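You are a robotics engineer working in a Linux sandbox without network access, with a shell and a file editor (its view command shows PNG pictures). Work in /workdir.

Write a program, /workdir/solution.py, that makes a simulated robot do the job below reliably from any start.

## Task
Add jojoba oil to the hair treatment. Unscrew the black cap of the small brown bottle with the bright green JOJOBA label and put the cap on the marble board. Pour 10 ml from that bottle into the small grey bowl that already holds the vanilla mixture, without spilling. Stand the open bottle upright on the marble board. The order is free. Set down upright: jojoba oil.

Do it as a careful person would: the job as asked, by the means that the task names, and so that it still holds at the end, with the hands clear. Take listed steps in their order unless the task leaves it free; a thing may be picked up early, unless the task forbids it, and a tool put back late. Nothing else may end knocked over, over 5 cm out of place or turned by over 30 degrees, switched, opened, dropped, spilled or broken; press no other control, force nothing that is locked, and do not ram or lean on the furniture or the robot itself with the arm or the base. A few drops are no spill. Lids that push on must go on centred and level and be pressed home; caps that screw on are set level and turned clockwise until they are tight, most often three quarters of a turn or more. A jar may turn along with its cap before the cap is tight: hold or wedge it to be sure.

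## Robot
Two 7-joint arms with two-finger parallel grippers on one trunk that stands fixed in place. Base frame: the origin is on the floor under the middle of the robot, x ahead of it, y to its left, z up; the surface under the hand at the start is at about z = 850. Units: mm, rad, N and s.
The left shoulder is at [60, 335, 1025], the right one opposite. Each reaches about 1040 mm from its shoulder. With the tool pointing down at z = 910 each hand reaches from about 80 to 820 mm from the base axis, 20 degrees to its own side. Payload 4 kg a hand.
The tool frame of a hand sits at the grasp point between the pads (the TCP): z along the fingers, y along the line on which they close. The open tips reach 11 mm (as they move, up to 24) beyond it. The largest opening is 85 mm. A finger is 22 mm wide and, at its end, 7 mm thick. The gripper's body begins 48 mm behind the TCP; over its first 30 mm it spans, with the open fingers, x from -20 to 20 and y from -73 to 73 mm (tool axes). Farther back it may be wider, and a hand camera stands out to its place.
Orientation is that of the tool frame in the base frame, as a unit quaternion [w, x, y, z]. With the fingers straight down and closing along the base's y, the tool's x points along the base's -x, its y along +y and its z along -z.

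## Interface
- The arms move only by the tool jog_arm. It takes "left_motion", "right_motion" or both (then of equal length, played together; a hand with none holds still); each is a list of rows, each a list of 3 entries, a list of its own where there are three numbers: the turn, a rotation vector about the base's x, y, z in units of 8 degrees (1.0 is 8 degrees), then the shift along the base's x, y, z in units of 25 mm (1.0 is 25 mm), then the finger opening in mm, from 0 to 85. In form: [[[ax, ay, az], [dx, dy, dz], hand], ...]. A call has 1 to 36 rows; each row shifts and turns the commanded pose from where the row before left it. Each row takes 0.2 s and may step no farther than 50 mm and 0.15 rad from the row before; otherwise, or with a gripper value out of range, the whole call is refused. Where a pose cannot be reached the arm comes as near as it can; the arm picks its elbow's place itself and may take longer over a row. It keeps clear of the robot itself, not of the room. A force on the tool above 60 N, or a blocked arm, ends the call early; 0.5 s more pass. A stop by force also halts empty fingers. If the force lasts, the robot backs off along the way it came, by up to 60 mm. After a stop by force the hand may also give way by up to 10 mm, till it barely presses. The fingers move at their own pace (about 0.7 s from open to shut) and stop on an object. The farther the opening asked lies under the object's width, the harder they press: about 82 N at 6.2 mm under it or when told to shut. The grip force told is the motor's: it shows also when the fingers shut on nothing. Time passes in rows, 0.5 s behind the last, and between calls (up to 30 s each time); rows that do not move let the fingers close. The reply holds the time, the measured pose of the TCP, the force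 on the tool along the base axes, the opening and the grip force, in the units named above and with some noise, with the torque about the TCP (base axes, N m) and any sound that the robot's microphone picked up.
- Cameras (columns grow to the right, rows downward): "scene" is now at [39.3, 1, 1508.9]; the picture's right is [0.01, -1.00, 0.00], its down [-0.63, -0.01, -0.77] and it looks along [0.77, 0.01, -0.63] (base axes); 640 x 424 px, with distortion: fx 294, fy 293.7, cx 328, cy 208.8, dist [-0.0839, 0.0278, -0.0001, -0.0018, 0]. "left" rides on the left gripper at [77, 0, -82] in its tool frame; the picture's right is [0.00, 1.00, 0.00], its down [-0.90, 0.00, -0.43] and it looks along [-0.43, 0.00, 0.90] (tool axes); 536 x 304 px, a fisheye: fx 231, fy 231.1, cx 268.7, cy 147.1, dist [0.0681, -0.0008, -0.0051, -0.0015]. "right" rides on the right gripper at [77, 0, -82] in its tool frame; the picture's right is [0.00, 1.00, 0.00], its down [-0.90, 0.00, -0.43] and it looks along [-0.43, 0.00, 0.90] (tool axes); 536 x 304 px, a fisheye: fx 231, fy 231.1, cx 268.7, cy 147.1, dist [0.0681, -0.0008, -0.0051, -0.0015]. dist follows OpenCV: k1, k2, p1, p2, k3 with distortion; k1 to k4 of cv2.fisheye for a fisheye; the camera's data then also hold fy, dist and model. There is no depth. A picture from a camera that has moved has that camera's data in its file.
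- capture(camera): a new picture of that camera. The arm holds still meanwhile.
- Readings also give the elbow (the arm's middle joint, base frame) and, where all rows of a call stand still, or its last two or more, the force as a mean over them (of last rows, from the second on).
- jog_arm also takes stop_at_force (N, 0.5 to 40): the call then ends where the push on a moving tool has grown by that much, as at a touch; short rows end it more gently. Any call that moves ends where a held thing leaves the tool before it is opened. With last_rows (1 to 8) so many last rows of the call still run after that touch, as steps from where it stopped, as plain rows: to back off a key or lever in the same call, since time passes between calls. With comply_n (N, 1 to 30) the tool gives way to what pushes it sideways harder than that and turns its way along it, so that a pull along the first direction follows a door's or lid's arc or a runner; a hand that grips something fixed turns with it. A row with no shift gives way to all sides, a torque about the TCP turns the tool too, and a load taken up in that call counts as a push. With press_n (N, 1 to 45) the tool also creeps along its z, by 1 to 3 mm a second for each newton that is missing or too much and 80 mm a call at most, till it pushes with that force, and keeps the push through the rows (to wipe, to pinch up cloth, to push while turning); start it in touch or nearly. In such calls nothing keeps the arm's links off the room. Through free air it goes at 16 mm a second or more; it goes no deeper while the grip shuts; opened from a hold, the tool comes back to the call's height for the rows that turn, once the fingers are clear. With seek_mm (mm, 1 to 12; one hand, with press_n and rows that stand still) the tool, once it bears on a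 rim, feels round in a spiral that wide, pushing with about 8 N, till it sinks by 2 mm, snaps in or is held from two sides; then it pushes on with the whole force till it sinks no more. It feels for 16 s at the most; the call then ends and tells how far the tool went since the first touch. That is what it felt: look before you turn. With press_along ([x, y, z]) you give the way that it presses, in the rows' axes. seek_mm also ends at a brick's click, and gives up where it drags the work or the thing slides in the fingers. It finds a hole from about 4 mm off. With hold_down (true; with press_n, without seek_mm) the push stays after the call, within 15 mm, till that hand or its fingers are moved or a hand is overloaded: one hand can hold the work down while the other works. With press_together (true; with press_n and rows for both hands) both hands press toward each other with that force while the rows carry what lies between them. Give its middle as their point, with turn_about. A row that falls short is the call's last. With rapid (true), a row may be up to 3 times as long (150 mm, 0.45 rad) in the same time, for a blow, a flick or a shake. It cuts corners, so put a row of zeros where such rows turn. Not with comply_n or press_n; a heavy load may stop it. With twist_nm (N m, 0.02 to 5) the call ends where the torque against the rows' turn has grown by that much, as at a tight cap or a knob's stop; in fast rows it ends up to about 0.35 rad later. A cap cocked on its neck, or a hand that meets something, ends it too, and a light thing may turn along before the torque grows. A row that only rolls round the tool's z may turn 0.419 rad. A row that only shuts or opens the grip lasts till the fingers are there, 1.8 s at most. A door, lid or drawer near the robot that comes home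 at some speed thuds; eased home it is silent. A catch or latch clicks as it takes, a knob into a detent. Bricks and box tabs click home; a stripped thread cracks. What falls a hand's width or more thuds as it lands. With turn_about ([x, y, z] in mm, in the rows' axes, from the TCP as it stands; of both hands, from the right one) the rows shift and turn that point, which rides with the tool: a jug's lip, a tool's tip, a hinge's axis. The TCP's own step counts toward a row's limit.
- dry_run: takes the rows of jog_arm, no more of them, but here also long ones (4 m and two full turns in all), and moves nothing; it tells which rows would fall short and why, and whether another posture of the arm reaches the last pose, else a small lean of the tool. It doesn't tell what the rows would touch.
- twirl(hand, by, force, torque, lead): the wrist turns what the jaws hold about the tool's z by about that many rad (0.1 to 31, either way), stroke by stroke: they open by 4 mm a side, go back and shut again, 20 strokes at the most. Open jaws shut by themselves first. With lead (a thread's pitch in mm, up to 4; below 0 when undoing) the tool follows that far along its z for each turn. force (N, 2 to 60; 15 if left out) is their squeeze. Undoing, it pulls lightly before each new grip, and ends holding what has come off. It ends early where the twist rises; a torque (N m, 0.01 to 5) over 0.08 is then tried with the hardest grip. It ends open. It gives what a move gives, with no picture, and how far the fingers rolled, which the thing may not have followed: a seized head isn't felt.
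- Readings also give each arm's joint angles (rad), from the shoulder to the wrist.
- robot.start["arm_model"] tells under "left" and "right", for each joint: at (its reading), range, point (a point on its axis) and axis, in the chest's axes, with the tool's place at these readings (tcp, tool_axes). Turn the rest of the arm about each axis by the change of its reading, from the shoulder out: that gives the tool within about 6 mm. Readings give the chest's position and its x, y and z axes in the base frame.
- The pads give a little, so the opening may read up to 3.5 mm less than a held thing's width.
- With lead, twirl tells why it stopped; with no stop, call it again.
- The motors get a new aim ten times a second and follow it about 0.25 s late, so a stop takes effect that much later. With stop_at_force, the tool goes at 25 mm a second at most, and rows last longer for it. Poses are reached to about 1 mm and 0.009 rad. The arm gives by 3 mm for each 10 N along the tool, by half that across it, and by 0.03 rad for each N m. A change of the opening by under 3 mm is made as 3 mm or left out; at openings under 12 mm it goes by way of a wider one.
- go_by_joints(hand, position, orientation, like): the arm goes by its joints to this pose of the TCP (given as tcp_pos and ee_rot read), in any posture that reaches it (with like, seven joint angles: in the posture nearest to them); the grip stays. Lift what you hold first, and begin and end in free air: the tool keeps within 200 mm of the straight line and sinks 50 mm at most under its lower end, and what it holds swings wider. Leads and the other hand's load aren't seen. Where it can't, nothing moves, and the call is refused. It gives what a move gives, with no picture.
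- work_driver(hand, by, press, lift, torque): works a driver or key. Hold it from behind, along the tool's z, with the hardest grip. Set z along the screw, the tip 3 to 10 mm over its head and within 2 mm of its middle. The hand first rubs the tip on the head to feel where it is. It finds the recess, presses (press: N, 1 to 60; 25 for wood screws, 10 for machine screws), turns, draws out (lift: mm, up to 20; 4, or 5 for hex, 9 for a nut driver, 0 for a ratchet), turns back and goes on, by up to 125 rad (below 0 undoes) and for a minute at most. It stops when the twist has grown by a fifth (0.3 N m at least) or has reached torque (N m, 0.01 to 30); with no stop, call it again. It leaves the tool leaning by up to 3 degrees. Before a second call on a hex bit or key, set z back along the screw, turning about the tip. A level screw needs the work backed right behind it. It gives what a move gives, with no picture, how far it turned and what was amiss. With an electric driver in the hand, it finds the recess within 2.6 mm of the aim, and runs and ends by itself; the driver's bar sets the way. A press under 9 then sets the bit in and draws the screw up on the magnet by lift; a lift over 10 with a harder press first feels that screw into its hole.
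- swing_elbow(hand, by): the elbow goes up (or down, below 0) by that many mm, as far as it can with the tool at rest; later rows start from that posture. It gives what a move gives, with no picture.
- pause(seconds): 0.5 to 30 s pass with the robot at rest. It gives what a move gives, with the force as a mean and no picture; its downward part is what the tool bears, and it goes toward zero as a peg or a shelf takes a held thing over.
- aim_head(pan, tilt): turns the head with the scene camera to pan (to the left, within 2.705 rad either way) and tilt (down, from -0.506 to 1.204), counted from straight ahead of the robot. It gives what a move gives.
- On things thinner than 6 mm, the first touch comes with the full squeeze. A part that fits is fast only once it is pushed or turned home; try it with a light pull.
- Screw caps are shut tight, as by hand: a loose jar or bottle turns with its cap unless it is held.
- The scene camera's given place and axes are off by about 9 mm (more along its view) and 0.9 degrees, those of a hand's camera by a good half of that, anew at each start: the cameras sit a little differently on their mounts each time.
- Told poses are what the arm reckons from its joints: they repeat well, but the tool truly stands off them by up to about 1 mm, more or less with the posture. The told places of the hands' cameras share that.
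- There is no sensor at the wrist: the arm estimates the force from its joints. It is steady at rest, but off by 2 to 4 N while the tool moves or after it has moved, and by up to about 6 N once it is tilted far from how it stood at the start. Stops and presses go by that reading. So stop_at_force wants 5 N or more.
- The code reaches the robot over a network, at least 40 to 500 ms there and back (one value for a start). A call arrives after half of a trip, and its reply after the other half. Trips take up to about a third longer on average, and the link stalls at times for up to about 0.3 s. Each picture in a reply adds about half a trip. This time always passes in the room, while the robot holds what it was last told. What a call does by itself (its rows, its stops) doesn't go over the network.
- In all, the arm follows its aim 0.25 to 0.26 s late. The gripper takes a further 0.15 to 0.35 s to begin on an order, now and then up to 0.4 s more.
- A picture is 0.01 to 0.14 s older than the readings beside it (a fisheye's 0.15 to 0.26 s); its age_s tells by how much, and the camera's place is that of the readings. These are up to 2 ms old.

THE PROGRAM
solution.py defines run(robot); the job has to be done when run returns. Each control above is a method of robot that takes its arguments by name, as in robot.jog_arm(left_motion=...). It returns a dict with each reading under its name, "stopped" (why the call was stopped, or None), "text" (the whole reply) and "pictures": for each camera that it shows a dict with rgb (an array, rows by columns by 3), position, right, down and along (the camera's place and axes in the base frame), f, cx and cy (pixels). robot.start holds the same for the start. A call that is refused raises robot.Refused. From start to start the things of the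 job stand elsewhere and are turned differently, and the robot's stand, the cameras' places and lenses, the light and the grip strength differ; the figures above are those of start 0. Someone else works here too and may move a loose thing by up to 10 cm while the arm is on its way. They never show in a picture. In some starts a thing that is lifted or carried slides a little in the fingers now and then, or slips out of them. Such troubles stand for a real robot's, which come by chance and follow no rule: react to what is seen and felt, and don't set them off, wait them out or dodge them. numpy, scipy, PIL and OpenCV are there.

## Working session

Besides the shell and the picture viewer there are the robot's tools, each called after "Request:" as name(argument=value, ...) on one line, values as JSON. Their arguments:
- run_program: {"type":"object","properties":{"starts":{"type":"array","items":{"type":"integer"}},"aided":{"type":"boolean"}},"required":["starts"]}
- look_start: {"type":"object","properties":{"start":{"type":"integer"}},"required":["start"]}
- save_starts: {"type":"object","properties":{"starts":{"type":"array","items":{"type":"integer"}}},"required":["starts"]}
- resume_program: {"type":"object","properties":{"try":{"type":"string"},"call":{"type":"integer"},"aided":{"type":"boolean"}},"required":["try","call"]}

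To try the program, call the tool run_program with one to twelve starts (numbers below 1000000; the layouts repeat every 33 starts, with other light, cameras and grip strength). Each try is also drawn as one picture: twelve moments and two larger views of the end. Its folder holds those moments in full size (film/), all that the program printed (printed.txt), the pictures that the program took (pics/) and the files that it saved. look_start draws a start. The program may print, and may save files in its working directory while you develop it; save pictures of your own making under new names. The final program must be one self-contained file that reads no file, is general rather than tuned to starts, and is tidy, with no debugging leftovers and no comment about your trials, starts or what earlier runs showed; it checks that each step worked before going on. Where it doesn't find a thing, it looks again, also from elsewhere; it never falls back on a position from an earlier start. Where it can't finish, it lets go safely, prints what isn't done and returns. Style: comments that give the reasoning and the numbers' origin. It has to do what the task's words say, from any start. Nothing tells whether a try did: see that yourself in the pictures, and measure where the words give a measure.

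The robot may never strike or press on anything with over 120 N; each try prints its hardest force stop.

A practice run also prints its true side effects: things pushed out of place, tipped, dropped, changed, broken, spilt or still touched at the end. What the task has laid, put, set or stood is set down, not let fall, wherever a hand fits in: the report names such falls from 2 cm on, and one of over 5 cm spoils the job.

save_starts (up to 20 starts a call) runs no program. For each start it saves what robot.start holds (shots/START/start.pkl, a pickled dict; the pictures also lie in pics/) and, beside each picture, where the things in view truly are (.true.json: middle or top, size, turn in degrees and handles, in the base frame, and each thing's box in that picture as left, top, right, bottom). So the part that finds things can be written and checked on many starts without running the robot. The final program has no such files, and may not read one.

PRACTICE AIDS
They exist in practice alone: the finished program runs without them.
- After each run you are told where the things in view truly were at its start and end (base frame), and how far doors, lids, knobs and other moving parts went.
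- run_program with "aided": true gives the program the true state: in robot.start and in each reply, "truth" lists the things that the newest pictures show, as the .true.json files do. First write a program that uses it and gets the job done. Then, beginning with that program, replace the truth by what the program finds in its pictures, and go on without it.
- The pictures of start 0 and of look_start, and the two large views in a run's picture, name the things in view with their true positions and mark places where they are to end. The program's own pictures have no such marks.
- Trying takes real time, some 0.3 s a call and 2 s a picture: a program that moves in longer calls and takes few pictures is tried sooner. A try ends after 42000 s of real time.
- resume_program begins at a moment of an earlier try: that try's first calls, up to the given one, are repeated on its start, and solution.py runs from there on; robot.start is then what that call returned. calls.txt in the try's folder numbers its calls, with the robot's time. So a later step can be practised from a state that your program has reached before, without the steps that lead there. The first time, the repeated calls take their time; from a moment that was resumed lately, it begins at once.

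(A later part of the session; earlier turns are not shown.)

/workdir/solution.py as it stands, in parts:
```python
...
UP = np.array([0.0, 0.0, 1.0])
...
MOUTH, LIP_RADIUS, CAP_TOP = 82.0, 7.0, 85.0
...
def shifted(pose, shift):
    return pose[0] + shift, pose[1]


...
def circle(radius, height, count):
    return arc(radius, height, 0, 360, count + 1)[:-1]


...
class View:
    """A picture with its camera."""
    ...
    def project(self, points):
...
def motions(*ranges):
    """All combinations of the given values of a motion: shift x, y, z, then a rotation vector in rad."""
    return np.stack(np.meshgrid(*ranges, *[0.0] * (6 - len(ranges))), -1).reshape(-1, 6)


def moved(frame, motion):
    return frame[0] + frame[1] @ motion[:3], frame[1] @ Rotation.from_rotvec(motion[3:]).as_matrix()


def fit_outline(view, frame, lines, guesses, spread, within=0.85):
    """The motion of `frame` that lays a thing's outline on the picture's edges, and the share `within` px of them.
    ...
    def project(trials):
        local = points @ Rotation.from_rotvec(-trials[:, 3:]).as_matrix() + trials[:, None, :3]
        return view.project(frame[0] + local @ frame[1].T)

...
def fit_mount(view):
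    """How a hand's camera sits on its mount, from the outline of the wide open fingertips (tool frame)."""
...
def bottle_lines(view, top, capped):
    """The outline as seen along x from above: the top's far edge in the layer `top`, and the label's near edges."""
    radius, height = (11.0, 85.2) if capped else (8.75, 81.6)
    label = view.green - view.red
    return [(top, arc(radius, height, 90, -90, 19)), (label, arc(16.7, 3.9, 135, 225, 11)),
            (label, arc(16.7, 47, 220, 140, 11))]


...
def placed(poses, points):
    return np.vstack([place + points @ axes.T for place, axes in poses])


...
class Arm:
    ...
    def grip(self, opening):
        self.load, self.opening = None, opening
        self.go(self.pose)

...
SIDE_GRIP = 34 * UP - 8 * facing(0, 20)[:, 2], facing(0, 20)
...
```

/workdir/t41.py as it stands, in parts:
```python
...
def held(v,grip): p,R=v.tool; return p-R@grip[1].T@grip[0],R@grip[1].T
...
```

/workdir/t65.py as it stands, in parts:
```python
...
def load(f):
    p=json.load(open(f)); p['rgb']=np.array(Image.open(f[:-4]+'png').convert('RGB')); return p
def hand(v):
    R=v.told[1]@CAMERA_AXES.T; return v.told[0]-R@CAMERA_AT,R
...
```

```bash
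cd /workdir && cat src/d_shape.py src/e_arm.py src/x_slide.py src/z_dev.py; cat t65.py t66.py t64.py
```

```text
# ------------------------------------------------------------------------------------------------------ keeping clear

def block(xs, ys, zs, step=12):
    sides = [np.linspace(a, b, int(np.ceil(abs(b - a) / step)) + 1) for a, b in (xs, ys, zs)]
    return np.stack(np.meshgrid(*sides), -1).reshape(-1, 3)


def tube(radius, low, high, step):
    heights = np.linspace(low, high, int(np.ceil((high - low) / step)) + 1)
    return np.vstack([circle(radius, height, max(8, int(2 * np.pi * radius / step))) for height in heights])


def hand_points(opening):
    """Points on the fingers, their links, the palm, the wrist and the camera, in the tool frame."""
    tip, pad = np.interp(opening, [0, 33, 60, 85], [24, 23, 19, 11]), opening / 2
    link = np.linspace((0, pad + 30, tip - 45), (0, 67, np.interp(opening, [33, 85], [-75, -92])), 6)
    finger = np.vstack([block((-11, 11), (pad, pad + 8), (tip - 38, tip), 8),
                        block((-11, 11), (pad + 13, pad + 13), (tip - 38, tip - 6), 8),
                        link, link + (15, 0, 0), link - (15, 0, 0)])
    return np.vstack([finger, finger * (1, -1, 1), block((-20, 20), (-42, 42), (-100, -48), 20),
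                      tube(37, -255, -103, 18), tube(50, -350, -270, 25), block((-55, -55), (-16, 16), (-119, -83)),
                      block((62, 96), (-15, 15), (-116, -85), 17), block((50, 79), (-46, 46), (-165, -143), 23)])


BOTTLE_POINTS = np.vstack([tube(17, 0, 58, 8), tube(10, 68, MOUTH, 8)])
# The cap sits at the very fingertips, its open side 25 mm beyond the tool's point.
CAP_REACH = 25
CAP_POINTS = tube(CAP_RADIUS, CAP_REACH - CAP_HEIGHT, CAP_REACH, 7)


def placed(poses, points):
    return np.vstack([place + points @ axes.T for place, axes in poses])


def gap(aside, above):
    """The least distance to a standing thing, of points that lie so far beside it and so far above its top."""
    return np.where((aside > 0) & (above > 0), np.hypot(aside, above), np.maximum(aside, above)).min()


def clearance(poses, points, obstacles):
    cloud = placed(poses, points)
    return min(obstacle.gap(cloud) for obstacle in obstacles)


class Round:
    """A round thing, by its radius at some heights."""

    def __init__(self, centre, heights, radii):
        self.centre, self.heights, self.radii = centre, heights, radii

    def aside(self, points):
        return apart(points, self.centre) - np.interp(points[..., 2], self.heights, self.radii)

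    def gap(self, points):
        return gap(self.aside(points), points[:, 2] - self.heights[-1])

    def hides(self, eye, points):
        """Which of the points lie at or behind the thing as seen from `eye`."""
        rays, heights = eye - points, np.linspace(points[..., 2].min(), self.heights[-1], 12)
        return np.any([self.aside(points + rays * (z - points[..., 2:]) / rays[..., 2:]) < 5 for z in heights], 0)


class Cloud:
    """A thing given by points on its surface, which may come 8 mm nearer between them."""

    def __init__(self, points):
        self.tree = KDTree(points)

    def gap(self, points):
        return self.tree.query(points, distance_upper_bound=50)[0].min() - 8


def bowl_at(centre):
    return Round(centre, (BOARD, RIM), (30, 38))


def funnel_at(centre):
    return Round(centre, (950, FUNNEL_TOP - 6, FUNNEL_TOP), (17, 36, 47))  # The rim has a tab on one side.


def bottle_at(foot):
    return Round(foot, foot[2] + np.array([56, 68, CAP_TOP]), (17, 12, 12))


class Board:
    """The marble board, with maps of how far each point is from its edge and from the low things on it."""
    CELL, HALF = 2, 320

    def __init__(self, centre, yaw, views):
        self.put(centre, yaw)
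        outline, dark = (filled(polygon, len(self.cells), self.CELL) for polygon in (BOARD_OUTLINE, DARK_HALF))
        hole = apart(self.cells, centre + self.axes @ at_height(BOARD_HOLE, 0)) < BOARD_HOLE[2]
        self.from_edge = self.distance_to(~outline | hole) - self.distance_to(outline)
        # Bright steel can vanish against the white marble from one side, so either view counts. The thresholds lie
        # just over the grain of each half.
        narrow = np.max([self.narrow_features(view) for view in views], 0)
        clutter = (narrow > np.where(self.distance_to(dark) < 10, 0.32, 0.125)) & (self.from_edge > 12)
        self.from_clutter = self.distance_to(clutter | hole)

    def narrow_features(self, view):
        """A spoon or a dropper is narrower than 22 mm, which the marble's broad shades and shadows are not."""
        pixels = view.project(self.cells)
        plan = ndimage.gaussian_filter(sample(view.light, pixels), 1)
        contrast = ndimage.grey_closing(plan, 11) - ndimage.grey_opening(plan, 11)
        return ndimage.gaussian_filter(contrast, 1) * view.shows_past_fingers(pixels)

    def put(self, centre, yaw):
        self.centre, self.axes = centre, turned(UP, yaw)
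        self.cells = centre + grid((0, 0, 0), self.HALF, self.CELL) @ self.axes.T

    def distance_to(self, region):
        return ndimage.distance_transform_edt(~region) * self.CELL

    def read(self, layer, points):
        pixels = (((points - self.centre) @ self.axes)[..., :2] + self.HALF) / self.CELL
        return sample(layer, pixels[None])[0]

    def margin(self, points):
        """How far inside the edge the points lie; below 0 off the board."""
        return self.read(self.from_edge, points)

    def gap(self, points):
        from_side = np.min(-self.margin(points), where=points[:, 2] < BOARD - 5, initial=np.inf)
        from_things = gap(self.read(self.from_clutter, points), points[:, 2] - (BOARD + 26))  # The spoon is 21 mm high.
        return min(from_side, from_things)

    def spots(self):
        """Places 12 mm apart on the board's body with room for the bottle, and how safe each is.

        The end of a handle may still have been missed, so distance from clutter counts up to 70 mm.
        """
        cells, edge, clutter = (layer[::6, ::6] for layer in (self.cells, self.from_edge, self.from_clutter))
        outward = apart(cells, self.centre + self.axes @ BOARD_MIDDLE)
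        free = (np.minimum(edge, clutter) >= 25) & (outward < 140)
        return zip(cells[free], (np.minimum(edge, 45) + np.minimum(clutter, 70) - outward / 5)[free])


# ------------------------------------------------------------------------------------------------------------ an arm

# Postures with the elbow high and the wrist far from its stops while the hand's camera is on top.
POSTURE = {"left": [0.0, 0.1, 0.0, 1.4, 0.0, 1.4, 0.95], "right": [1.1, 0.4, -0.1, 1.8, -1.3, -0.9, 0.8]}
# The wrist joint lies 310 mm behind the tool's point and can be 250 to 725 mm from the shoulder (arm model).
WRIST_BEHIND, WRIST_NEAREST, WRIST_FARTHEST = 310, 250, 725


class Arm:
    def __init__(self, robot, side, readings):
        """`readings` is shared by both arms, since a move of one can shift the other a little."""
        self.robot, self.side, self.readings = robot, side, readings
        self.opening = 85.0  # As last commanded.
        self.load = None  # The width of what the fingers hold.
        self.clue = None  # Where the thing that this hand deals with was last seen or held.
        self.mount, self.mount_share = fit_mount(View(robot.start["pictures"][side]))

    @property
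    def holds(self):
        return self.load is not None

    @property
    def width(self):
        return self.readings[self.side + "_gripper_width"]

    @property
    def place(self):
        return np.array(self.readings[self.side + "_tcp_pos"], float)

    @property
    def pose(self):
        w, x, y, z = self.readings[self.side + "_ee_rot"]
        return self.place, Rotation.from_quat([x, y, z, w]).as_matrix()

    def look(self):
        view = View(self.robot.capture(camera=self.side)["pictures"][self.side])
        if self.width > 84 and self.mount_share < 0.85:  # The fingers had a dark ground so far.
            self.mount, self.mount_share = max(fit_mount(view), (self.mount, self.mount_share), key=lambda fit: fit[1])
        return view.remount(self.mount)

    def wrist(self, pose):
        return pose[0] - WRIST_BEHIND * pose[1][:, 2] - SHOULDER[self.side]

    def reaches(self, poses):
        """A quick estimate for planning; can_follow asks the robot."""
        return all(WRIST_NEAREST < np.linalg.norm(self.wrist(pose)) < WRIST_FARTHEST for pose in poses)

    def drawn_in(self, pose):
        """The pose, moved level toward the shoulder as far as it takes to reach it."""
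        wrist = self.wrist(pose)
        room = np.sqrt(max((WRIST_FARTHEST - 1) ** 2 - wrist[2] ** 2, 0))
        return shifted(pose, min(room - apart(wrist, 0), 0) * level(bearing(wrist)))

    def rows(self, poses, step, turn):
        stations = [self.pose, *along(self.pose, poses, step, turn)]
        return [[(Rotation.from_matrix(b[1] @ a[1].T).as_rotvec(degrees=True) / 8).tolist(),
                 ((b[0] - a[0]) / 25).tolist(), float(self.opening)] for a, b in zip(stations, stations[1:])]

    def can_follow(self, poses):
        try:
            return "fall short" not in self.robot.dry_run(**{self.side + "_motion": self.rows(poses, 1000, 60)})["text"]
        except self.robot.Refused:
            return False

    def call(self, control, **arguments):
        """Give the robot an order that moves this arm; return why it stopped early, or an empty text."""
        try:
            reply = getattr(self.robot, control)(**arguments)
        except self.robot.Refused as refusal:
            raise Trouble(f"the {self.side} arm refused a move: {refusal}") from refusal
        self.readings.update(reply)
        stopped = reply["stopped"] or ("out of reach" if "out of reach" in reply["text"] else "")
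        if self.holds:
            self.clue = self.place
            # The fingers are told to go at least 5 mm under their load's width, so they close in when it is gone.
            if "left the tool" in stopped or self.width < self.load - 3.5:
                self.load = None
                raise Trouble(f"what the {self.side} hand held has slipped out")
        return stopped

    def go(self, *poses, step=25, turn=6, **options):
        """Move through `poses` in rows of 0.2 s and at most `step` mm and `turn` degrees."""
        rows = self.rows(poses, step, turn)
        for first in range(0, len(rows), 36):
            stopped = self.call("jog_arm", **{self.side + "_motion": rows[first:first + 36]}, **options)
            if "as much as was asked" in stopped:
                return
            if stopped:
                raise Trouble(f"the {self.side} arm {stopped}")

    def grip(self, opening):
        self.load, self.opening = None, opening
        self.go(self.pose)

    def swing_to(self, pose):
        """Go by the joints from one high pose to another, which also renews the arm's posture."""
        place, axes = self.drawn_in(pose)
        x, y, z, w = Rotation.from_matrix(axes).as_quat().tolist()
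        stopped = self.call("go_by_joints", hand=self.side, position=place.tolist(), orientation=[w, x, y, z],
                            like=POSTURE[self.side])
        if stopped:
            raise Trouble(f"the {self.side} arm {stopped}")

    def touch_down(self, pose, slack):
        """Lower the load until it rests, which has to be within `slack` mm of the height of `pose`."""
        self.go(shifted(pose, (slack + 4) * UP), step=10)
        for highest in (slack / 2, slack):  # The estimated force can jump, so an early stop is tried again.
            self.go(shifted(pose, -(slack + 6) * UP), step=1, stop_at_force=6)
            height = self.place[2] - pose[0][2]
            if -slack <= height <= highest:
                return
        raise Trouble(f"the {self.side} hand's load came to rest {height:.0f} mm off the surface")

_lift, _go, _N = Job.lift_bottle, Arm.go, [0]
def lift_bottle(s):
    _N[0] += 1
    if _N[0] == 1:
        def go(a, *p, **k):
            Arm.go = _go; load = a.load
            a.grip(38); a.go(shifted(a.pose, 25 * UP)); a.grip(0); a.load = load; a.go(*p, **k)
        Arm.go = go
    _lift(s)
Job.lift_bottle = lift_bottle


import pickle as _pickle, traceback as _tb, sys as _sys
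_NOTES = []
class _Logged:
    def __init__(s, robot):
        s._r = robot; s.start = robot.start; s.Refused = robot.Refused; s.log = [("start", "", {}, robot.start)]
    def __getattr__(s, name):
        def call(**k):
            f = _sys._getframe(1); names = []
            while f:
                if f.f_code.co_name not in ("go", "grip", "look", "call", "attempt", "wrapped", "can_follow", "swing_to", "run", "<module>", "<genexpr>", "<listcomp>", "<lambda>") and f.f_code.co_filename == _sys._getframe(0).f_code.co_filename: names.append(f.f_code.co_name)
                f = f.f_back
            tag = ">".join(names[::-1])
            try: r = getattr(s._r, name)(**k)
            except s.Refused as e:
                _NOTES.append((len(s.log), "refused", tag, str(e))); raise
            s.log.append((name, tag, k, r))
            if name == "dry_run" and "short" in r["text"]: _NOTES.append((len(s.log), "dry", tag, r["text"][:300]))
            return r
        return call
def _spy(owner, name):
    f = getattr(owner, name) if owner else globals()[name]
    def wrapped(*a, **k):
        r = f(*a, **k); _NOTES.append((len(_R.log), name, tuple(r) if name == "fit_cap" else r if name not in ("note_grip", "choose") else (a[0].grip if name == "note_grip" else (r[1], r[0] if not isinstance(r[0], Pour) else (r[0].heading, r[0].side, r[0].heights))))); return r
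    wrapped.__name__ = name
    setattr(owner, name, wrapped) if owner else globals().__setitem__(name, wrapped)
for _n in "find_board find_bowl find_funnel spot_label fit_standing fit_held is_capped find_cap fit_cap is_wet measure_oil".split(): _spy(None, _n)
for _n in "note_grip choose".split(): _spy(Job, _n)
_run = run
_JOBS = []
_init = Job.__init__
def _keep(s, robot): _JOBS.append(s); _init(s, robot)
Job.__init__ = _keep
def epilogue(robot, job): pass
def run(robot):
    global _R
    _R = r = _Logged(robot)
    try:
        _run(r)
        j = _JOBS[0]
        print("oil", [round(float(n[2]), 1) for n in _NOTES if n[1] == "measure_oil"], "end", j.end_tilt and round(j.end_tilt, 1), "regrips", sum(n[1] == "note_grip" for n in _NOTES) - 1,
              "dry", sum(n[1] == "dry" for n in _NOTES), "refused", sum(n[1] == "refused" for n in _NOTES),
              "pitches", [n[2][1][1] for n in _NOTES if n[1] == "choose" and len(n[2][1]) == 3 and np.ndim(n[2][1][2][0]) == 1])
        epilogue(r, j)
    except Exception: print(_tb.format_exc()[-900:])
    finally:
        _pickle.dump(r.log, open("log.pkl", "wb")); _pickle.dump(_NOTES, open("notes.pkl", "wb"))
import sys,glob,json,numpy as np,cv2,time
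from PIL import Image
from solution import *
def load(f):
    p=json.load(open(f)); p['rgb']=np.array(Image.open(f[:-4]+'png').convert('RGB')); return p
def hand(v):
    R=v.told[1]@CAMERA_AXES.T; return v.told[0]-R@CAMERA_AT,R
if __name__=='__main__':
  for d in sys.argv[1:]:
    mount=fit_mount(View(load(f'runs/{d}/pics/000_right.json')))[0]; out=[]
    for f in sorted(glob.glob(f'runs/{d}/pics/*_right.json')):
        if int(f.split('/')[-1][:3])<58: continue
        v=View(load(f),mount); p,R=hand(v); grip=np.array([-7.5,0,37]),SIDE_GRIP[1]
        frame=p-R@grip[1].T@grip[0],R@grip[1].T
        mid=34*UP; pivot=shifted(frame,frame[1]@mid); lines=[(a,q-mid) for a,q in bottle_lines(v,v.blue,False)]
        gs=motions(range(-20,21),0,range(-36,16,3),0,np.radians(np.arange(-21,22,1.5)))
        m,s=fit_outline(v,pivot,lines,gs,np.array([10,1,15,.01,.06,1e-4]))
        out.append(f"{f.split('/')[-1][:3]} t{np.degrees(np.arccos(min(frame[1][2,2],1))):.0f} z{p[2]:.0f}: x{m[0]:.0f} z{m[2]:.0f} p{np.degrees(m[4]):.0f} s{s:.2f}")
    print(d,' | '.join(out))
import pickle,sys,glob,numpy as np
from solution import *
from t65 import load,hand
from multiprocessing import Pool
ends=np.outer((0,MOUTH),UP)
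def show(v,frame):
    s=fit_held(v,frame); return '-' if s is None else '%x'%min(int(np.linalg.norm(placed([s],ends)-placed([frame],ends),axis=1).max()),15)
def work(d):
    try: L=pickle.load(open(d+'/log.pkl','rb')); N=pickle.load(open(d+'/notes.pkl','rb'))
    except Exception: return None
    mount=fit_mount(View(L[0][3]['pictures']['right']))[0]; out=''
    for i,l in enumerate(L):
        if l[0]!='capture' or not l[1].endswith('watch_bottle'): continue
        g=[n[2] for n in N if n[1]=='note_grip' and n[0]<=i and L[n[0]-1][1].endswith('take_bottle')]
        grip=g[-1] if g else SIDE_GRIP; v=View(l[3]['pictures']['right'],mount); p,R=hand(v)
        out+=show(v,(p-R@grip[1].T@grip[0], R@grip[1].T))
    return d[5:],out
if __name__=='__main__':
    import solution; solution._R=type('x',(),{'log':[]})
    for d in ('029_start97','029_start101'):
        mount=fit_mount(View(load(f'runs/{d}/pics/000_right.json')))[0]; out=[]
        for f in sorted(glob.glob(f'runs/{d}/pics/*_right.json'))[:-1]:
            if int(f.split('/')[-1][:3])<58: continue
            v=View(load(f),mount); p,R=hand(v); grip=np.array([-7.5,0,37]),SIDE_GRIP[1]; frame=p-R@grip[1].T@grip[0],R@grip[1].T
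            s=fit_held(v,frame); out.append('-' if s is None else '%.0f'%((s[0]-frame[0])@frame[1])[2])
        print(d,' '.join(out))
    with Pool(2) as p: res=[r for r in p.map(work,sorted(glob.glob('runs/02[2-8]_*'))) if r and r[1]]
    s=''.join(o for _,o in res); print(len(s),'none',s.count('-'),'>=4',sum(c in '456789abcdef' for c in s))
    for d,o in res:
        if any(c in '456789abcdef' for c in o): print('  ',d,o)
import sys,glob,json,numpy as np,cv2
d=sys.argv[1]; a,b=int(sys.argv[2]),int(sys.argv[3]); ims=[]
for f in sorted(glob.glob(f'runs/{d}/pics/*_right.png')):
    n=int(f.split('/')[-1][:3])
    if a<=n<=b:
        im=cv2.imread(f)[:, 68:468].copy(); cv2.putText(im,str(n),(5,18),0,0.6,(0,0,255),2); ims.append(im); print(n,json.load(open(f[:-3]+'json'))['position'])
ims=ims[:9]
while len(ims)%3: ims.append(ims[0]*0)
cv2.imwrite('tmp/m.png',np.vstack([np.hstack(ims[i:i+3]) for i in range(0,len(ims),3)]))
```

View /workdir/tmp/m.png

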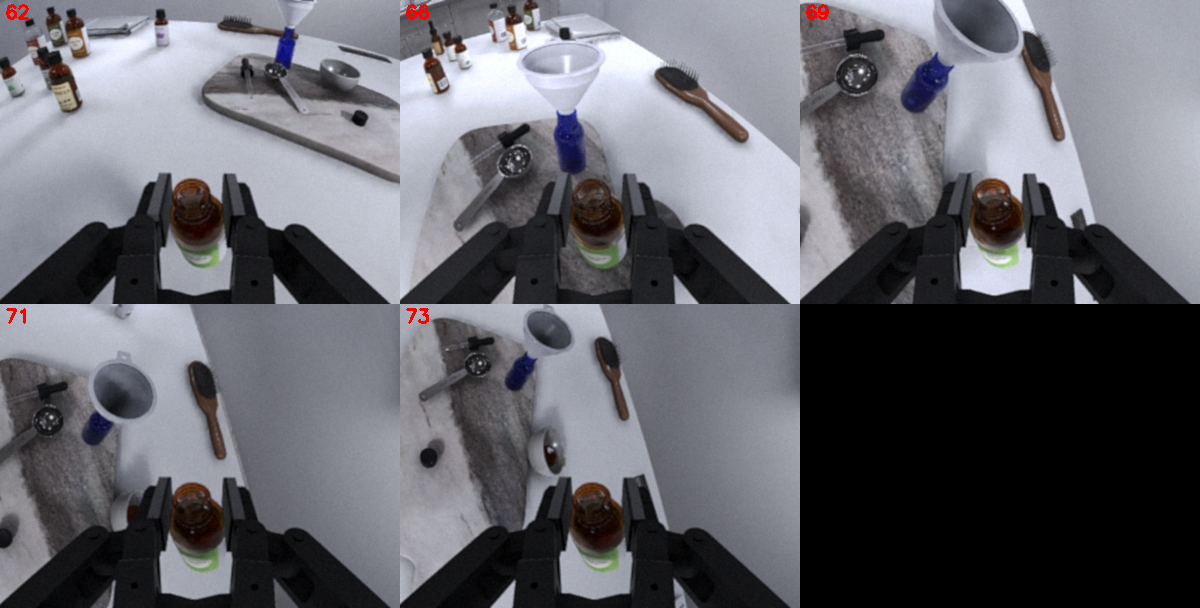

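```bash
cd /workdir && cat src/c_find.py; sed -n 55,75p runs/031_start119/calls.txt | cut -c1-260; cat runs/031_start119/printed.txt
```

```text
# ---------------------------------------------------------------------------------------------------- finding things

# Scores from which the board and a rim count as seen. Other things reach about 0.35 and 0.4 in two views.
BOARD_SHOWS, RING_SHOWS = 0.38, 0.45


def board_pattern(yaw, cell):
    """The board's edges from above. The white half counts little: shadows beside it are as strong as its outline."""
    size, axes = 4 * (2 * (260 // cell) + 1), turned(UP, yaw)[:2, :2]
    hole = circle(BOARD_HOLE[2], 0, 16)[:, :2] + BOARD_HOLE[:2]
    plan = sum(step * filled(polygon @ axes.T, size, cell / 4)
               for polygon, step in ((BOARD_OUTLINE, -0.15), (DARK_HALF, -0.85), (hole, -1.35)))
    return slopes(cv2.resize(plan, None, fx=0.25, fy=0.25, interpolation=cv2.INTER_AREA), 1)


def find_board(views):
    """Score, centre and turn of the board: roughly over all the table in reach, then finely."""
    centre, yaw, scores = np.array([650.0, 0, BOARD]), 0, []
    for half, cell, turns in ((900, 5, range(0, 360, 4)), (300, 2, np.arange(-3, 3.1, 0.75))):
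        cells = grid(centre, half, cell)
        field = sum(edge_field(views, cells, 1, 0.05)) / len(views)
        fits = [(*peak(match(field, board_pattern(yaw + turn, cell)), cells), yaw + turn) for turn in turns]
        score, centre, yaw = max(fits, key=lambda fit: fit[0])
        scores.append(score)
    return scores[0], centre, yaw


def ring_scores(views, cells, inner, outer):
    """How much of a level ring shows around each cell (1.5 mm cells).

    A rim is brighter than its ground here and darker there, so the edges' directions are doubled, which drops
    their sign. Straight edges then score nothing.
    """
    offsets = grid((0, 0, 0), outer + 3, 1.5) @ (1, 1j, 0)
    ring = np.clip(np.minimum(abs(offsets) - inner, outer - abs(offsets)) / 1.5 + 0.5, 0, 1)
    field = sum(edges ** 2 for edges in edge_field(views, cells, 0.5, 0.02)) / len(views)
    return match(field, ring * np.exp(2j * np.angle(offsets)))


def find_bowl(views, near, reach):
    """Score and place of the bowl, by its rim (radii 35 to 37.5 mm) and by being yellowish inside."""
    cells = grid(at_height(near, RIM - 1), reach + 45, 1.5)
    floor = [view.project(cells - 24 * UP) for view in views]
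    yellow = [sample(np.minimum(view.red, view.green) - view.blue, pixels) > 4 for view, pixels in zip(views, floor)]
    filled_in = ndimage.uniform_filter(np.max(yellow, 0).astype(float), 21).clip(0, 0.25) * 4
    return peak(ring_scores(views, cells, 34, 38) * (0.6 + 0.4 * filled_in) * (apart(cells, near) <= reach), cells)


def find_funnel(views, near, reach):
    """Score and place of the funnel, by its rim (radii 31 to 35 mm) and the blue bottle under it."""
    cells = grid(at_height(near, FUNNEL_TOP - 1), reach + 45, 1.5)
    blue = np.max([np.mean([sample((view.blue + 20) / (view.green + 20), view.project(cells - depth * UP)) > 1.3
                            for depth in (90, 105, 120)], 0) for view in views], 0)
    scores = 0.8 * ring_scores(views, cells, 31, 35.5) + 0.3 * ndimage.uniform_filter(blue, 13)
    return peak(scores * (apart(cells, near) <= reach), cells)


def follow(find, view, place):
    """Where a round thing is now: at `place` if it shows there, else where it shows beyond doubt; or None."""
    for reach, enough in ((12, RING_SHOWS), (130, RING_SHOWS + 0.2)):
        score, found = find([view], place, reach)
        if score > enough:
            return found
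    return None


def spot_label(view, base):
    """Rough foot of the jojoba bottle on a surface at height `base`, from its green label; or None."""
    red, green, blue = (np.log(ndimage.gaussian_filter(layer, 0.7) + 20) for layer in (view.red, view.green, view.blue))
    mask = (green - (red + blue) / 2 > 0.17) & (green - red > 0.06)
    blobs, count = ndimage.label(ndimage.binary_dilation(mask, iterations=3))
    # The label shows 170 mm2 of green or more, the print on other labels up to 135.
    foot, largest = None, 150
    for blob in range(1, count + 1):
        pixels = np.argwhere(mask & (blobs == blob))[:, ::-1]
        front = view.on_plane(pixels.mean(0), base + 24)[0]
        area = len(pixels) * (np.linalg.norm(front - view.place) / view.focal[0]) ** 2
        if area > largest and apart(front, SHOULDER["right"]) < 1100:
            foot, largest = at_height(front + 12 * level(bearing(front - view.place)), base), area
    return foot


def bottle_lines(view, top, capped):
    """The outline as seen along x from above: the top's far edge in the layer `top`, and the label's near edges."""
    radius, height = (11.0, 85.2) if capped else (8.75, 81.6)
    label = view.green - view.red
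    return [(top, arc(radius, height, 90, -90, 19)), (label, arc(16.7, 3.9, 135, 225, 11)),
            (label, arc(16.7, 47, 220, 140, 11))]


def fit_standing(view, foot, capped):
    """The exact foot of the bottle that stands within 20 mm of `foot`; None if no upright bottle shows there.

    Blur eats into a dark thing on a white ground, except in linear light. With the height fixed, what is left of the
    camera's errors can't be fitted away; that is up to 1.5 px.
    """
    frame, lines = (foot, turned(UP, bearing(foot - view.place))), bottle_lines(view, view.blue ** 2 / 200, capped)
    guesses, spread = motions(range(-20, 21), range(-12, 13)), np.array([50, 50, 1e-3, 1e-4, 1e-4, 1e-4])
    motion, share = fit_outline(view, frame, lines, guesses, spread, within=1.5)
    return moved(frame, motion)[0] if share > 0.72 else None  # Other bottles share up to 0.7 of the outline.


def fit_held(view, frame):
    """The pose of the open bottle in the fingers, near `frame`.

    It can pitch and slide between the pads, downward by up to 33 mm before its shoulder leaves them.
    """
    middle = 34 * UP
    pivot = shifted(frame, frame[1] @ middle)
    lines = [(layer, line - middle) for layer, line in bottle_lines(view, view.blue, capped=False)]
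    guesses = motions(range(-15, 16), 0, range(-33, 13, 3), 0, np.radians(np.arange(-12, 13, 1.5)))
    motion, share = fit_outline(view, pivot, lines, guesses, np.array([5, 1, 8, 0.01, 0.02, 1e-4]))
    place, axes = moved(pivot, motion)
    return (place - axes @ middle, axes) if share > 0.8 else None


def is_capped(view, foot):
    """Whether the neck is black; the bare glass is amber, with twice as much red as blue."""
    pixels = view.project(foot + np.vstack([circle(5, height, 12) for height in (76, 79, 82)]))
    return np.median((sample(view.red, pixels) + 20) / (sample(view.blue, pixels) + 20)) < 1.4


# The loose cap: where it lies, whether open side down, and the bearing of its axis if that is level.
Cap = collections.namedtuple("Cap", "foot upright axis")


def black_spots(view, cells):
    """How much darker than its ground on at least three sides a black patch 22 mm across is (2 mm cells)."""
    pixels, radii = view.project(cells), apart(grid((0, 0, 0), 22, 2), 0)
    light = sample(view.light, pixels)
    core = ndimage.percentile_filter(light, 80, footprint=radii <= 7)
    ground = ndimage.percentile_filter(light, 25, footprint=abs(radii - 20) <= 1)
    return (ground - core).clip(0) * (core < np.log(55 + 20)) * view.shows_past_fingers(pixels)


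def find_cap(views, near, reach, board, tall_things):
    """The foot of the loose cap on the board or the table, or None. It has to show there in all the views."""
    fits = []
    for base in (BOARD, TABLE):
        cells = grid(at_height(near, base + CAP_HEIGHT / 2), reach + 24, 2)
        bare = (board.read(board.from_clutter, cells) > 6) & ((board.margin(cells) > 0) == (base == BOARD))
        hidden = np.any([thing.hides(view.place, cells) for thing in tall_things for view in views], 0)
        possible = bare & ~hidden & (apart(cells, near) <= reach)
        scores = np.min([black_spots(view, cells) for view in views], 0) * possible
        score, best = peak(scores, cells)
        fits.append((score, at_height(cells[(scores >= 0.7 * score) & (apart(cells, best) < 15)].mean(0), base)))
    score, foot = max(fits, key=lambda fit: fit[0])
    return foot if score > 0.35 else None  # It scores 0.6 on the dark marble and 1.3 on white.


def fit_cap(view, foot):
    """The cap seen from straight above: a disc, or a rectangle if it lies on its side."""
    centres, rays = grid(foot + 9 * UP, 6, 1).reshape(-1, 1, 3), circle(1, 0, 36)
    halves = np.array([CAP_HEIGHT / 2, CAP_RADIUS])
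    outlines = {axis: 1 / (abs(rays @ turned(UP, axis))[:, :2] / halves).max(1) for axis in range(0, 180, 6)}
    outlines[None] = np.full(len(rays), CAP_RADIUS)
    fits = []
    for axis, radii in outlines.items():
        inner, outer = (sample(view.light, view.project(centres + rays * (radii[:, None] + off))) for off in (-2, 2))
        fits.append((*peak((outer - inner).clip(max=1).mean(1), centres[:, 0]), axis))
    _, centre, axis = max(fits, key=lambda fit: fit[0])
    # Its top shows as a grey of 16 to 29, its inside as 4 at most.
    grey = np.median(sample(view.grey, view.project(centre + circle(4, 0, 12))))
    return Cap(at_height(centre, foot[2]), axis is None and grey > 9, axis)


def is_wet(view, bowl):
    """Whether oil has reached the bowl. It turns the pale mixture (blue 0.8 of red and green) amber (0.3)."""
    pixels = view.project(at_height(bowl, 878) + np.vstack([circle(radius, 0, 24) for radius in (6, 10, 14, 17)]))
    blueness = 2 * (sample(view.blue, pixels) + 3) / (sample(view.red + view.green, pixels) + 6)
    return np.mean(blueness < 0.5) > 0.25  # The rest may be glare.


def measure_oil(view, bowl):
    """The ml of oil in the bowl, from the size of the circle at which the puddle's yellow ends."""
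    amounts = np.arange(0, 19, 0.2)
    puddles = np.c_[np.interp(amounts, PUDDLES[:, 0], PUDDLES[:, 1]), np.interp(amounts, PUDDLES[:, 0], PUDDLES[:, 2])]
    inner, outer = (np.array([circle(radius + off, height, 48) for radius, height in puddles]) for off in (-1, 1))
    # The near wall hides a part of the edge. The rest is sought around each centre within 3 mm.
    seen = apart(view.on_plane(view.project(at_height(bowl, 0) + outer[len(amounts) // 2]), RIM), bowl) < 33
    centres = grid(at_height(bowl, 0), 3, 0.5).reshape(-1, 1, 1, 3)
    yellow = (view.red + view.green) / 2 - view.blue
    inside, outside = (sample(yellow, view.project(centres + ring[:, seen])) for ring in (inner, outer))
    return amounts[(inside - outside).clip(-20, 20).mean(2).max(0).argmax()]
55 160.5 s jog_arm
56 160.8 s capture
57 165.7 s jog_arm
58 165.9 s capture
59 167.3 s go_by_joints
60 168.6 s dry_run
61 170.0 s jog_arm
62 170.2 s capture
63 173.8 s jog_arm
64 174.1 s capture
65 176.8 s jog_arm
66 177.0 s capture
67 179.3 s jog_arm
68 179.6 s capture
69 184.3 s jog_arm
70 184.5 s capture
71 185.8 s go_by_joints
72 186.9 s dry_run
73 188.3 s jog_arm
74 188.5 s capture
75 192.2 s jog_arm
pour: the bowl does not show
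pour: the bowl does not show
pour: the bowl does not show
pour: the bowl does not show
pour: the bowl does not show
set_aside: what the right hand held has slipped out
Not done, or not seen to be: set the cap upright on the board, pour 10 ml, stand the bottle on the board.
```

```bash
cd /workdir && cat > t67.py <<'E'
import sys,glob,numpy as np
from solution import *
from t65 import load,hand
def fit(v,frame,zlo,spread,zstep=3):
    mid=34*UP; pivot=shifted(frame,frame[1]@mid); lines=[(a,q-mid) for a,q in bottle_lines(v,v.blue,False)]
    gs=motions(range(-15,16),0,range(zlo,13,zstep),0,np.radians(np.arange(-12,13,1.5)))
    return fit_outline(v,pivot,lines,gs,np.array(spread))
for d in ('031_start119','029_start97','029_start101'):
    mount=fit_mount(View(load(f'runs/{d}/pics/000_right.json')))[0]
    for f in sorted(glob.glob(f'runs/{d}/pics/*_right.json')):
        n=int(f.split('/')[-1][:3])
        if n<58 or n>76: continue
        v=View(load(f),mount); p,R=hand(v); grip=np.array([-7.5,0,37]),SIDE_GRIP[1]; frame=p-R@grip[1].T@grip[0],R@grip[1].T
        out=[]
        for zlo,sp in ((-33,[5,1,8,.01,.02,1e-4]),(-42,[5,1,8,.01,.02,1e-4]),(-42,[5,1,15,.01,.02,1e-4]),(-42,[8,1,15,.01,.05,1e-4])):
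            m,s=fit(v,frame,zlo,sp); out.append(f"x{m[0]:.0f} z{m[2]:.0f} p{np.degrees(m[4]):.0f} s{s:.2f}")
        print(d,n,'z%.0f'%p[2],' | '.join(out))
E
python t67.py
```

```text
031_start119 62 z950 x-1 z-34 p-1 s0.68 | x-2 z-32 p-2 s0.68 | x-2 z-33 p-2 s0.71 | x-2 z-33 p-2 s0.71
031_start119 66 z970 x-3 z-27 p-2 s0.63 | x-3 z-27 p-2 s0.63 | x-1 z-35 p-1 s0.63 | x-3 z-28 p-2 s0.63
031_start119 69 z991 x-2 z-33 p-2 s0.66 | x-2 z-32 p-2 s0.76 | x-2 z-32 p-2 s0.66 | x-2 z-33 p-1 s0.73
031_start119 71 z1090 x-1 z-33 p-2 s0.88 | x-1 z-33 p-2 s0.88 | x-1 z-33 p-2 s0.83 | x-1 z-33 p-2 s0.88
031_start119 73 z1090 x-1 z-33 p-2 s0.88 | x-2 z-33 p-2 s0.68 | x-2 z-33 p-1 s0.71 | x-2 z-31 p-3 s0.78
031_start119 76 z1003 x-1 z-35 p-2 s0.76 | x-1 z-34 p-2 s0.85 | x-1 z-35 p-1 s0.78 | x-1 z-35 p-1 s0.78
029_start97 60 z890 x-0 z-1 p-0 s0.95 | x-0 z-1 p-0 s0.95 | x-0 z-1 p0 s0.95 | x-0 z-1 p-0 s0.98
029_start97 64 z950 x-0 z-27 p0 s0.78 | x-0 z-26 p-0 s0.76 | x-0 z-26 p-0 s0.76 | x-0 z-29 p3 s0.85
029_start97 67 z945 x-0 z-27 p1 s0.90 | x-0 z-27 p1 s0.90 | x-0 z-27 p1 s0.90 | x-0 z-28 p1 s0.90
029_start97 69 z1045 x-1 z-26 p0 s0.95 | x-1 z-27 p0 s0.98 | x-0 z-27 p0 s0.95 | x-0 z-27 p0 s0.95
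029_start97 72 z1047 x-1 z-26 p-0 s0.98 | x-1 z-26 p-0 s0.98 | x-1 z-26 p0 s0.98 | x-1 z-26 p-0 s0.98
029_start97 74 z949 x-0 z-27 p1 s0.90 | x-0 z-27 p1 s0.90 | x-0 z-27 p1 s0.93 | x-0 z-27 p0 s0.93
029_start97 76 z950 x-0 z-26 p-0 s0.95 | x-0 z-26 p-0 s0.95 | x-0 z-27 p-0 s0.98 | x-0 z-27 p0 s0.90
029_start101 60 z892 x-0 z-1 p-1 s0.95 | x-0 z-1 p-1 s0.95 | x-0 z-1 p-1 s0.95 | x-0 z-1 p-1 s0.95
029_start101 65 z950 x-0 z-24 p-0 s0.90 | x-0 z-24 p-0 s0.90 | x-0 z-24 p-0 s0.90 | x-0 z-24 p-0 s0.90
029_start101 67 z962 x-1 z-24 p-0 s0.93 | x-1 z-24 p-0 s0.93 | x-1 z-24 p-0 s0.93 | x-1 z-24 p-0 s0.93
029_start101 69 z955 x-1 z-24 p-0 s0.93 | x-1 z-24 p-0 s0.93 | x-1 z-24 p-0 s0.93 | x-1 z-24 p-0 s0.93
029_start101 72 z953 x-1 z-25 p-0 s0.93 | x-1 z-25 p-0 s0.93 | x-1 z-25 p-0 s0.90 | x-1 z-25 p-0 s0.90
029_start101 74 z952 x-1 z-23 p-2 s0.98 | x-1 z-23 p-2 s0.98 | x-1 z-25 p-0 s0.90 | x-1 z-25 p-0 s0.90
029_start101 76 z950 x-1 z-25 p-0 s0.93 | x-1 z-25 p-0 s0.93 | x-1 z-25 p-0 s0.93 | x-1 z-25 p-0 s0.93
```

```bash
cd /workdir && cat > t68.py <<'E'
import sys,glob,numpy as np,cv2
from solution import *
from t65 import load,hand
def fit(v,frame,zlo,spread,zstep=3):
    mid=34*UP; pivot=shifted(frame,frame[1]@mid); lines=[(a,q-mid) for a,q in bottle_lines(v,v.blue,False)]
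    gs=motions(range(-15,16),0,range(zlo,13,zstep),0,np.radians(np.arange(-12,13,1.5)))
    m,s=fit_outline(v,pivot,lines,gs,np.array(spread)); return m,s,[placed([moved(pivot,m)],q) for _,q in lines]
ims=[]
for d,ns in (('031_start119',(62,66,69,71)),('029_start97',(60,64,67)),('029_start101',(65,))):
    mount=fit_mount(View(load(f'runs/{d}/pics/000_right.json')))[0]
    for n in ns:
        f=f'runs/{d}/pics/{n:03d}_right.json'
        v=View(load(f),mount); p,R=hand(v); grip=np.array([-7.5,0,37]),SIDE_GRIP[1]; frame=p-R@grip[1].T@grip[0],R@grip[1].T
        m,s,L=fit(v,frame,-39,[5,1,8,.01,.02,1e-4])
        x0,y0,k=228,(150 if n!=60 else 110),4
        im=cv2.resize(cv2.imread(f[:-4]+'png')[y0:y0+130,x0:x0+75],None,fx=k,fy=k,interpolation=cv2.INTER_CUBIC)
        for l in L:
            for q in v.project(l): cv2.circle(im,(int((q[0]-x0+.5)*k),int((q[1]-y0+.5)*k)),1,(255,0,0),-1)
        cv2.putText(im,f'{n} {s:.2f} {m[2]:.0f}',(5,18),0,0.6,(0,0,255),2); ims.append(im)
cv2.imwrite('tmp/m.png',np.vstack([np.hstack(ims[:4]),np.hstack(ims[4:])]))
E
python t68.py
```

```text
(no output)
```

View /workdir/tmp/m.png

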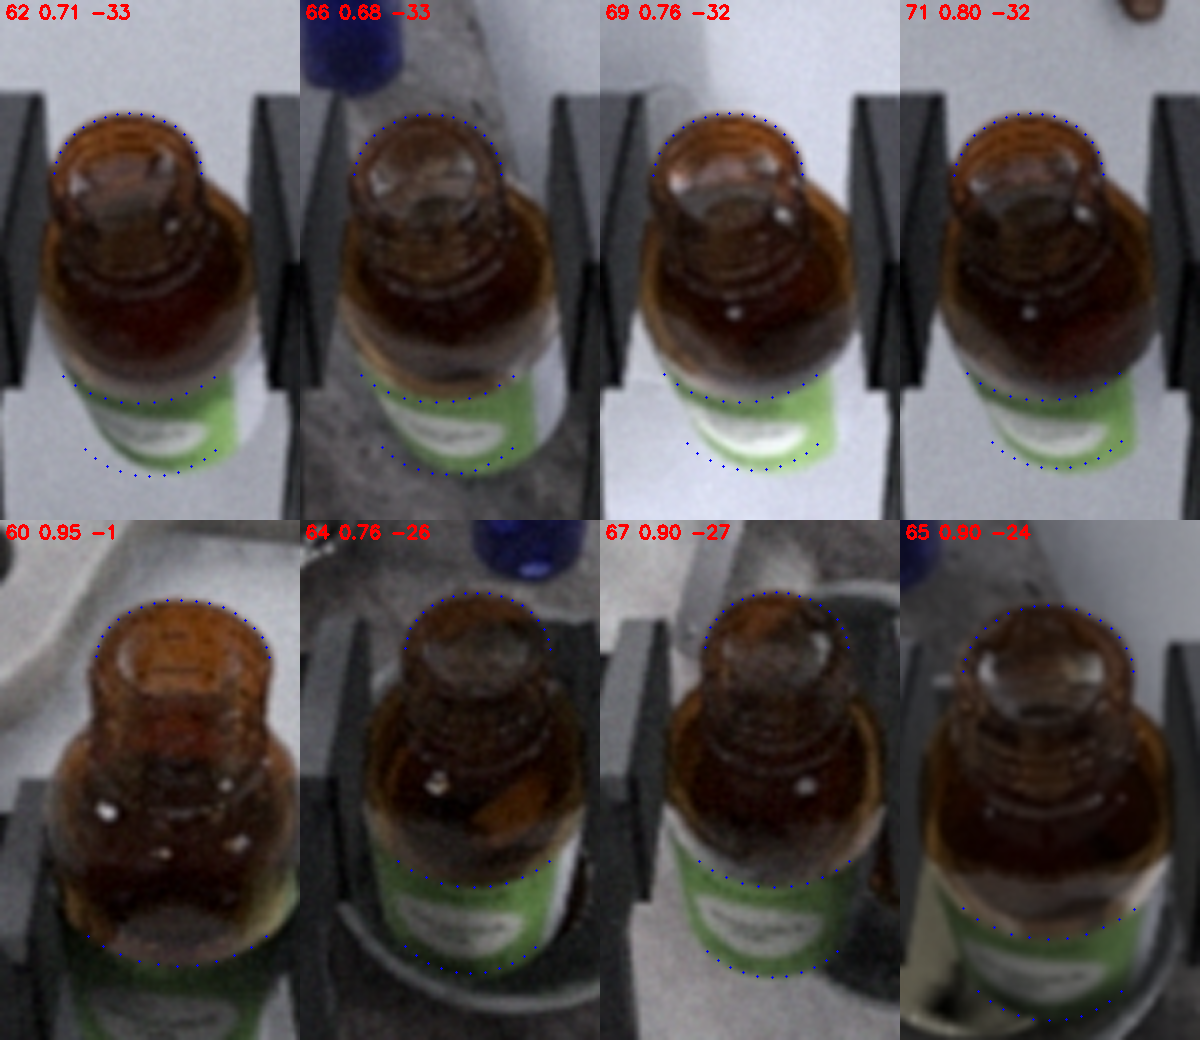

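```bash
cd /workdir && cat > t69.py <<'E'
import pickle,sys,glob,numpy as np
from solution import *
from t65 import load,hand
from multiprocessing import Pool
ends=np.outer((0,MOUTH),UP)
V={'old':(-33,[5,1,8,.01,.02,1e-4],0),'r03':(-39,[5,1,8,.03,.02,1e-4],0),'r03g':(-39,[5,1,8,.03,.02,1e-4],1),'r06':(-39,[5,1.5,8,.06,.02,1e-4],0)}
def fit(v,frame,name):
    zlo,spread,g=V[name]
    mid=34*UP; pivot=shifted(frame,frame[1]@mid); lines=[(a,q-mid) for a,q in bottle_lines(v,v.blue,False)]
    gs=motions(range(-15,16),0,range(zlo,13,3),(-.1,0,.1) if g else 0,np.radians(np.arange(-12,13,1.5)))
    m,s=fit_outline(v,pivot,lines,gs,np.array(spread)); pl,ax=moved(pivot,m); seen=pl-ax@mid,ax
    return m,s,np.linalg.norm(placed([seen],ends)-placed([frame],ends),axis=1).max()
def work(d):
    try: L=pickle.load(open(d+'/log.pkl','rb')); N=pickle.load(open(d+'/notes.pkl','rb'))
    except Exception: return None
    mount=fit_mount(View(L[0][3]['pictures']['right']))[0]; out={k:[] for k in V}
    for i,l in enumerate(L):
        if l[0]!='capture' or not l[1].endswith('watch_bottle'): continue
        g=[n[2] for n in N if n[1]=='note_grip' and n[0]<=i and L[n[0]-1][1].endswith('take_bottle')]
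        grip=g[-1] if g else SIDE_GRIP; v=View(l[3]['pictures']['right'],mount); p,R=hand(v)
        for k in V: out[k].append(fit(v,(p-R@grip[1].T@grip[0], R@grip[1].T),k))
    return d[5:],out
if __name__=='__main__':
    d='031_start119'; mount=fit_mount(View(load(f'runs/{d}/pics/000_right.json')))[0]
    for n in (62,66,69,71,73,76):
        v=View(load(f'runs/{d}/pics/{n:03d}_right.json'),mount); p,R=hand(v); grip=np.array([-7.5,0,37]),SIDE_GRIP[1]; frame=p-R@grip[1].T@grip[0],R@grip[1].T
        print(n,' | '.join("%s x%.0f y%.1f z%.0f r%.0f p%.0f s%.2f"%(k,*m[:3],*np.degrees(m[3:5]),s) for k in V for m,s,_ in [fit(v,frame,k)]))
    with Pool(2) as p: res=[r for r in p.map(work,sorted(glob.glob('runs/02[2-8]_*'))) if r and r[1]['old']]
    pickle.dump(res,open('tmp/held.pkl','wb'))
    for k in V:
        a=np.array([(s,e) for _,o in res for _,s,e in o[k]]); ok=a[:,0]>.8
        print(k,len(a),'none',(~ok).sum(),'>=4',(a[ok,1]>=4).sum(),'p50/90/99',np.percentile(a[ok,1],[50,90,99]).round(1),'none errs',np.sort(a[~ok,1]).round(0))
    for d,o in res:
        if any(e>=4 and s>.8 for k in V for _,s,e in o[k]):
            print(d,*[k+':'+''.join('-' if s<=.8 else '%x'%min(int(e),15) for _,s,e in o[k]) for k in V])
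E
time python t69.py
```

```text
62 old x-1 y0.3 z-34 r-2 p-1 s0.68 | r03 x-2 y-1.9 z-33 r-5 p-1 s0.98 | r03g x-2 y-1.9 z-33 r-5 p-1 s0.98 | r06 x-2 y-1.9 z-33 r-5 p-1 s0.98
66 old x-3 y-0.8 z-27 r-2 p-2 s0.63 | r03 x-1 y-1.3 z-34 r-5 p-1 s0.98 | r03g x-1 y-1.3 z-34 r-5 p-1 s0.98 | r06 x-1 y-1.4 z-34 r-5 p-1 s0.95
69 old x-2 y0.4 z-33 r-2 p-2 s0.66 | r03 x-1 y-1.5 z-33 r-5 p-1 s0.98 | r03g x-1 y-1.5 z-33 r-5 p-1 s0.98 | r06 x-1 y-1.8 z-33 r-5 p-1 s0.98
71 old x-1 y-0.4 z-33 r-3 p-2 s0.88 | r03 x-1 y-1.5 z-33 r-4 p-1 s0.95 | r03g x-1 y-1.5 z-33 r-4 p-1 s0.95 | r06 x-1 y-1.4 z-33 r-4 p-1 s0.93
73 old x-1 y-0.5 z-33 r-3 p-2 s0.88 | r03 x-1 y-1.5 z-34 r-5 p-1 s0.95 | r03g x-1 y-1.5 z-34 r-5 p-1 s0.95 | r06 x-1 y-1.6 z-34 r-5 p-1 s0.95
76 old x-1 y-0.6 z-35 r-3 p-2 s0.76 | r03 x-1 y-1.8 z-35 r-4 p-1 s0.90 | r03g x-1 y-1.8 z-35 r-4 p-1 s0.90 | r06 x-1 y-1.9 z-35 r-5 p-1 s0.90
old 907 none 8 >=4 112 p50/90/99 [1.6 5.  9.2] none errs [0. 1. 1. 1. 1. 1. 2. 5.]
r03 907 none 6 >=4 113 p50/90/99 [1.6 5.  9.2] none errs [0. 1. 1. 1. 2. 5.]
r03g 907 none 7 >=4 113 p50/90/99 [1.6 5.  9.2] none errs [0. 1. 1. 1. 2. 2. 5.]
r06 907 none 7 >=4 111 p50/90/99 [1.6 5.  9.2] none errs [ 0.  1.  1.  1.  2.  5. 11.]
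022_start57 old:1111-1111215211112 r03:111121112214211112 r03g:111121112214211112 r06:111111112214211112
022_start58 old:199999999999999989 r03:199998999999999989 r03g:199998999999999989 r06:199988999999999999
022_start61 old:11111111111111141111 r03:11111111113111141111 r03g:11111111113111141111 r06:11111111113111141111
022_start64 old:002222222222222233343 r03:002222222222222233343 r03g:002222222222222233343 r06:002222222222222233343
023_start71 old:2676766666666666676b r03:2667766666666666676b r03g:2667766666666666676b r06:2667766666766666676-
023_start72 old:15544454555455554777 r03:15544454555445554777 r03g:15544454555445554777 r06:15544454555445554777
024_start78 old:0555555555555555555 r03:0555555555555555555 r03g:0555555555555555555 r06:0555555555555555555
024_start79 old:11122111221233333777 r03:11112111222233333777 r03g:11112111222233333777 r06:11112112222233333777
026_start81 old:e1222212122211111222 r03:e1222212122211111222 r03g:e1222212122211111222 r06:e1222212122211111222
027_start1 old:4-45555555555556555 r03:4-45555555555556555 r03g:4-45555555555556555 r06:4-45555555555556555
027_start3 old:044444334333333448ff r03:044444334333333448ff r03g:044444334333333448ff r06:044444333333333448ff
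028_start84 old:11112224334323233322-2 r03:11112224334323233312-2 r03g:11112224334323233312-2 r06:11112224334323233312-2
028_start88 old:01100202004000000010 r03:01000302004000000010 r03g:01000302004000000010 r06:01100302004000000010
028_start90 old:10121112111211211111 r03:11111112111214211111 r03g:11111112111214211111 r06:11111111111214211111
real	6m11.212s
user	10m16.411s
sys	0m30.125s
```

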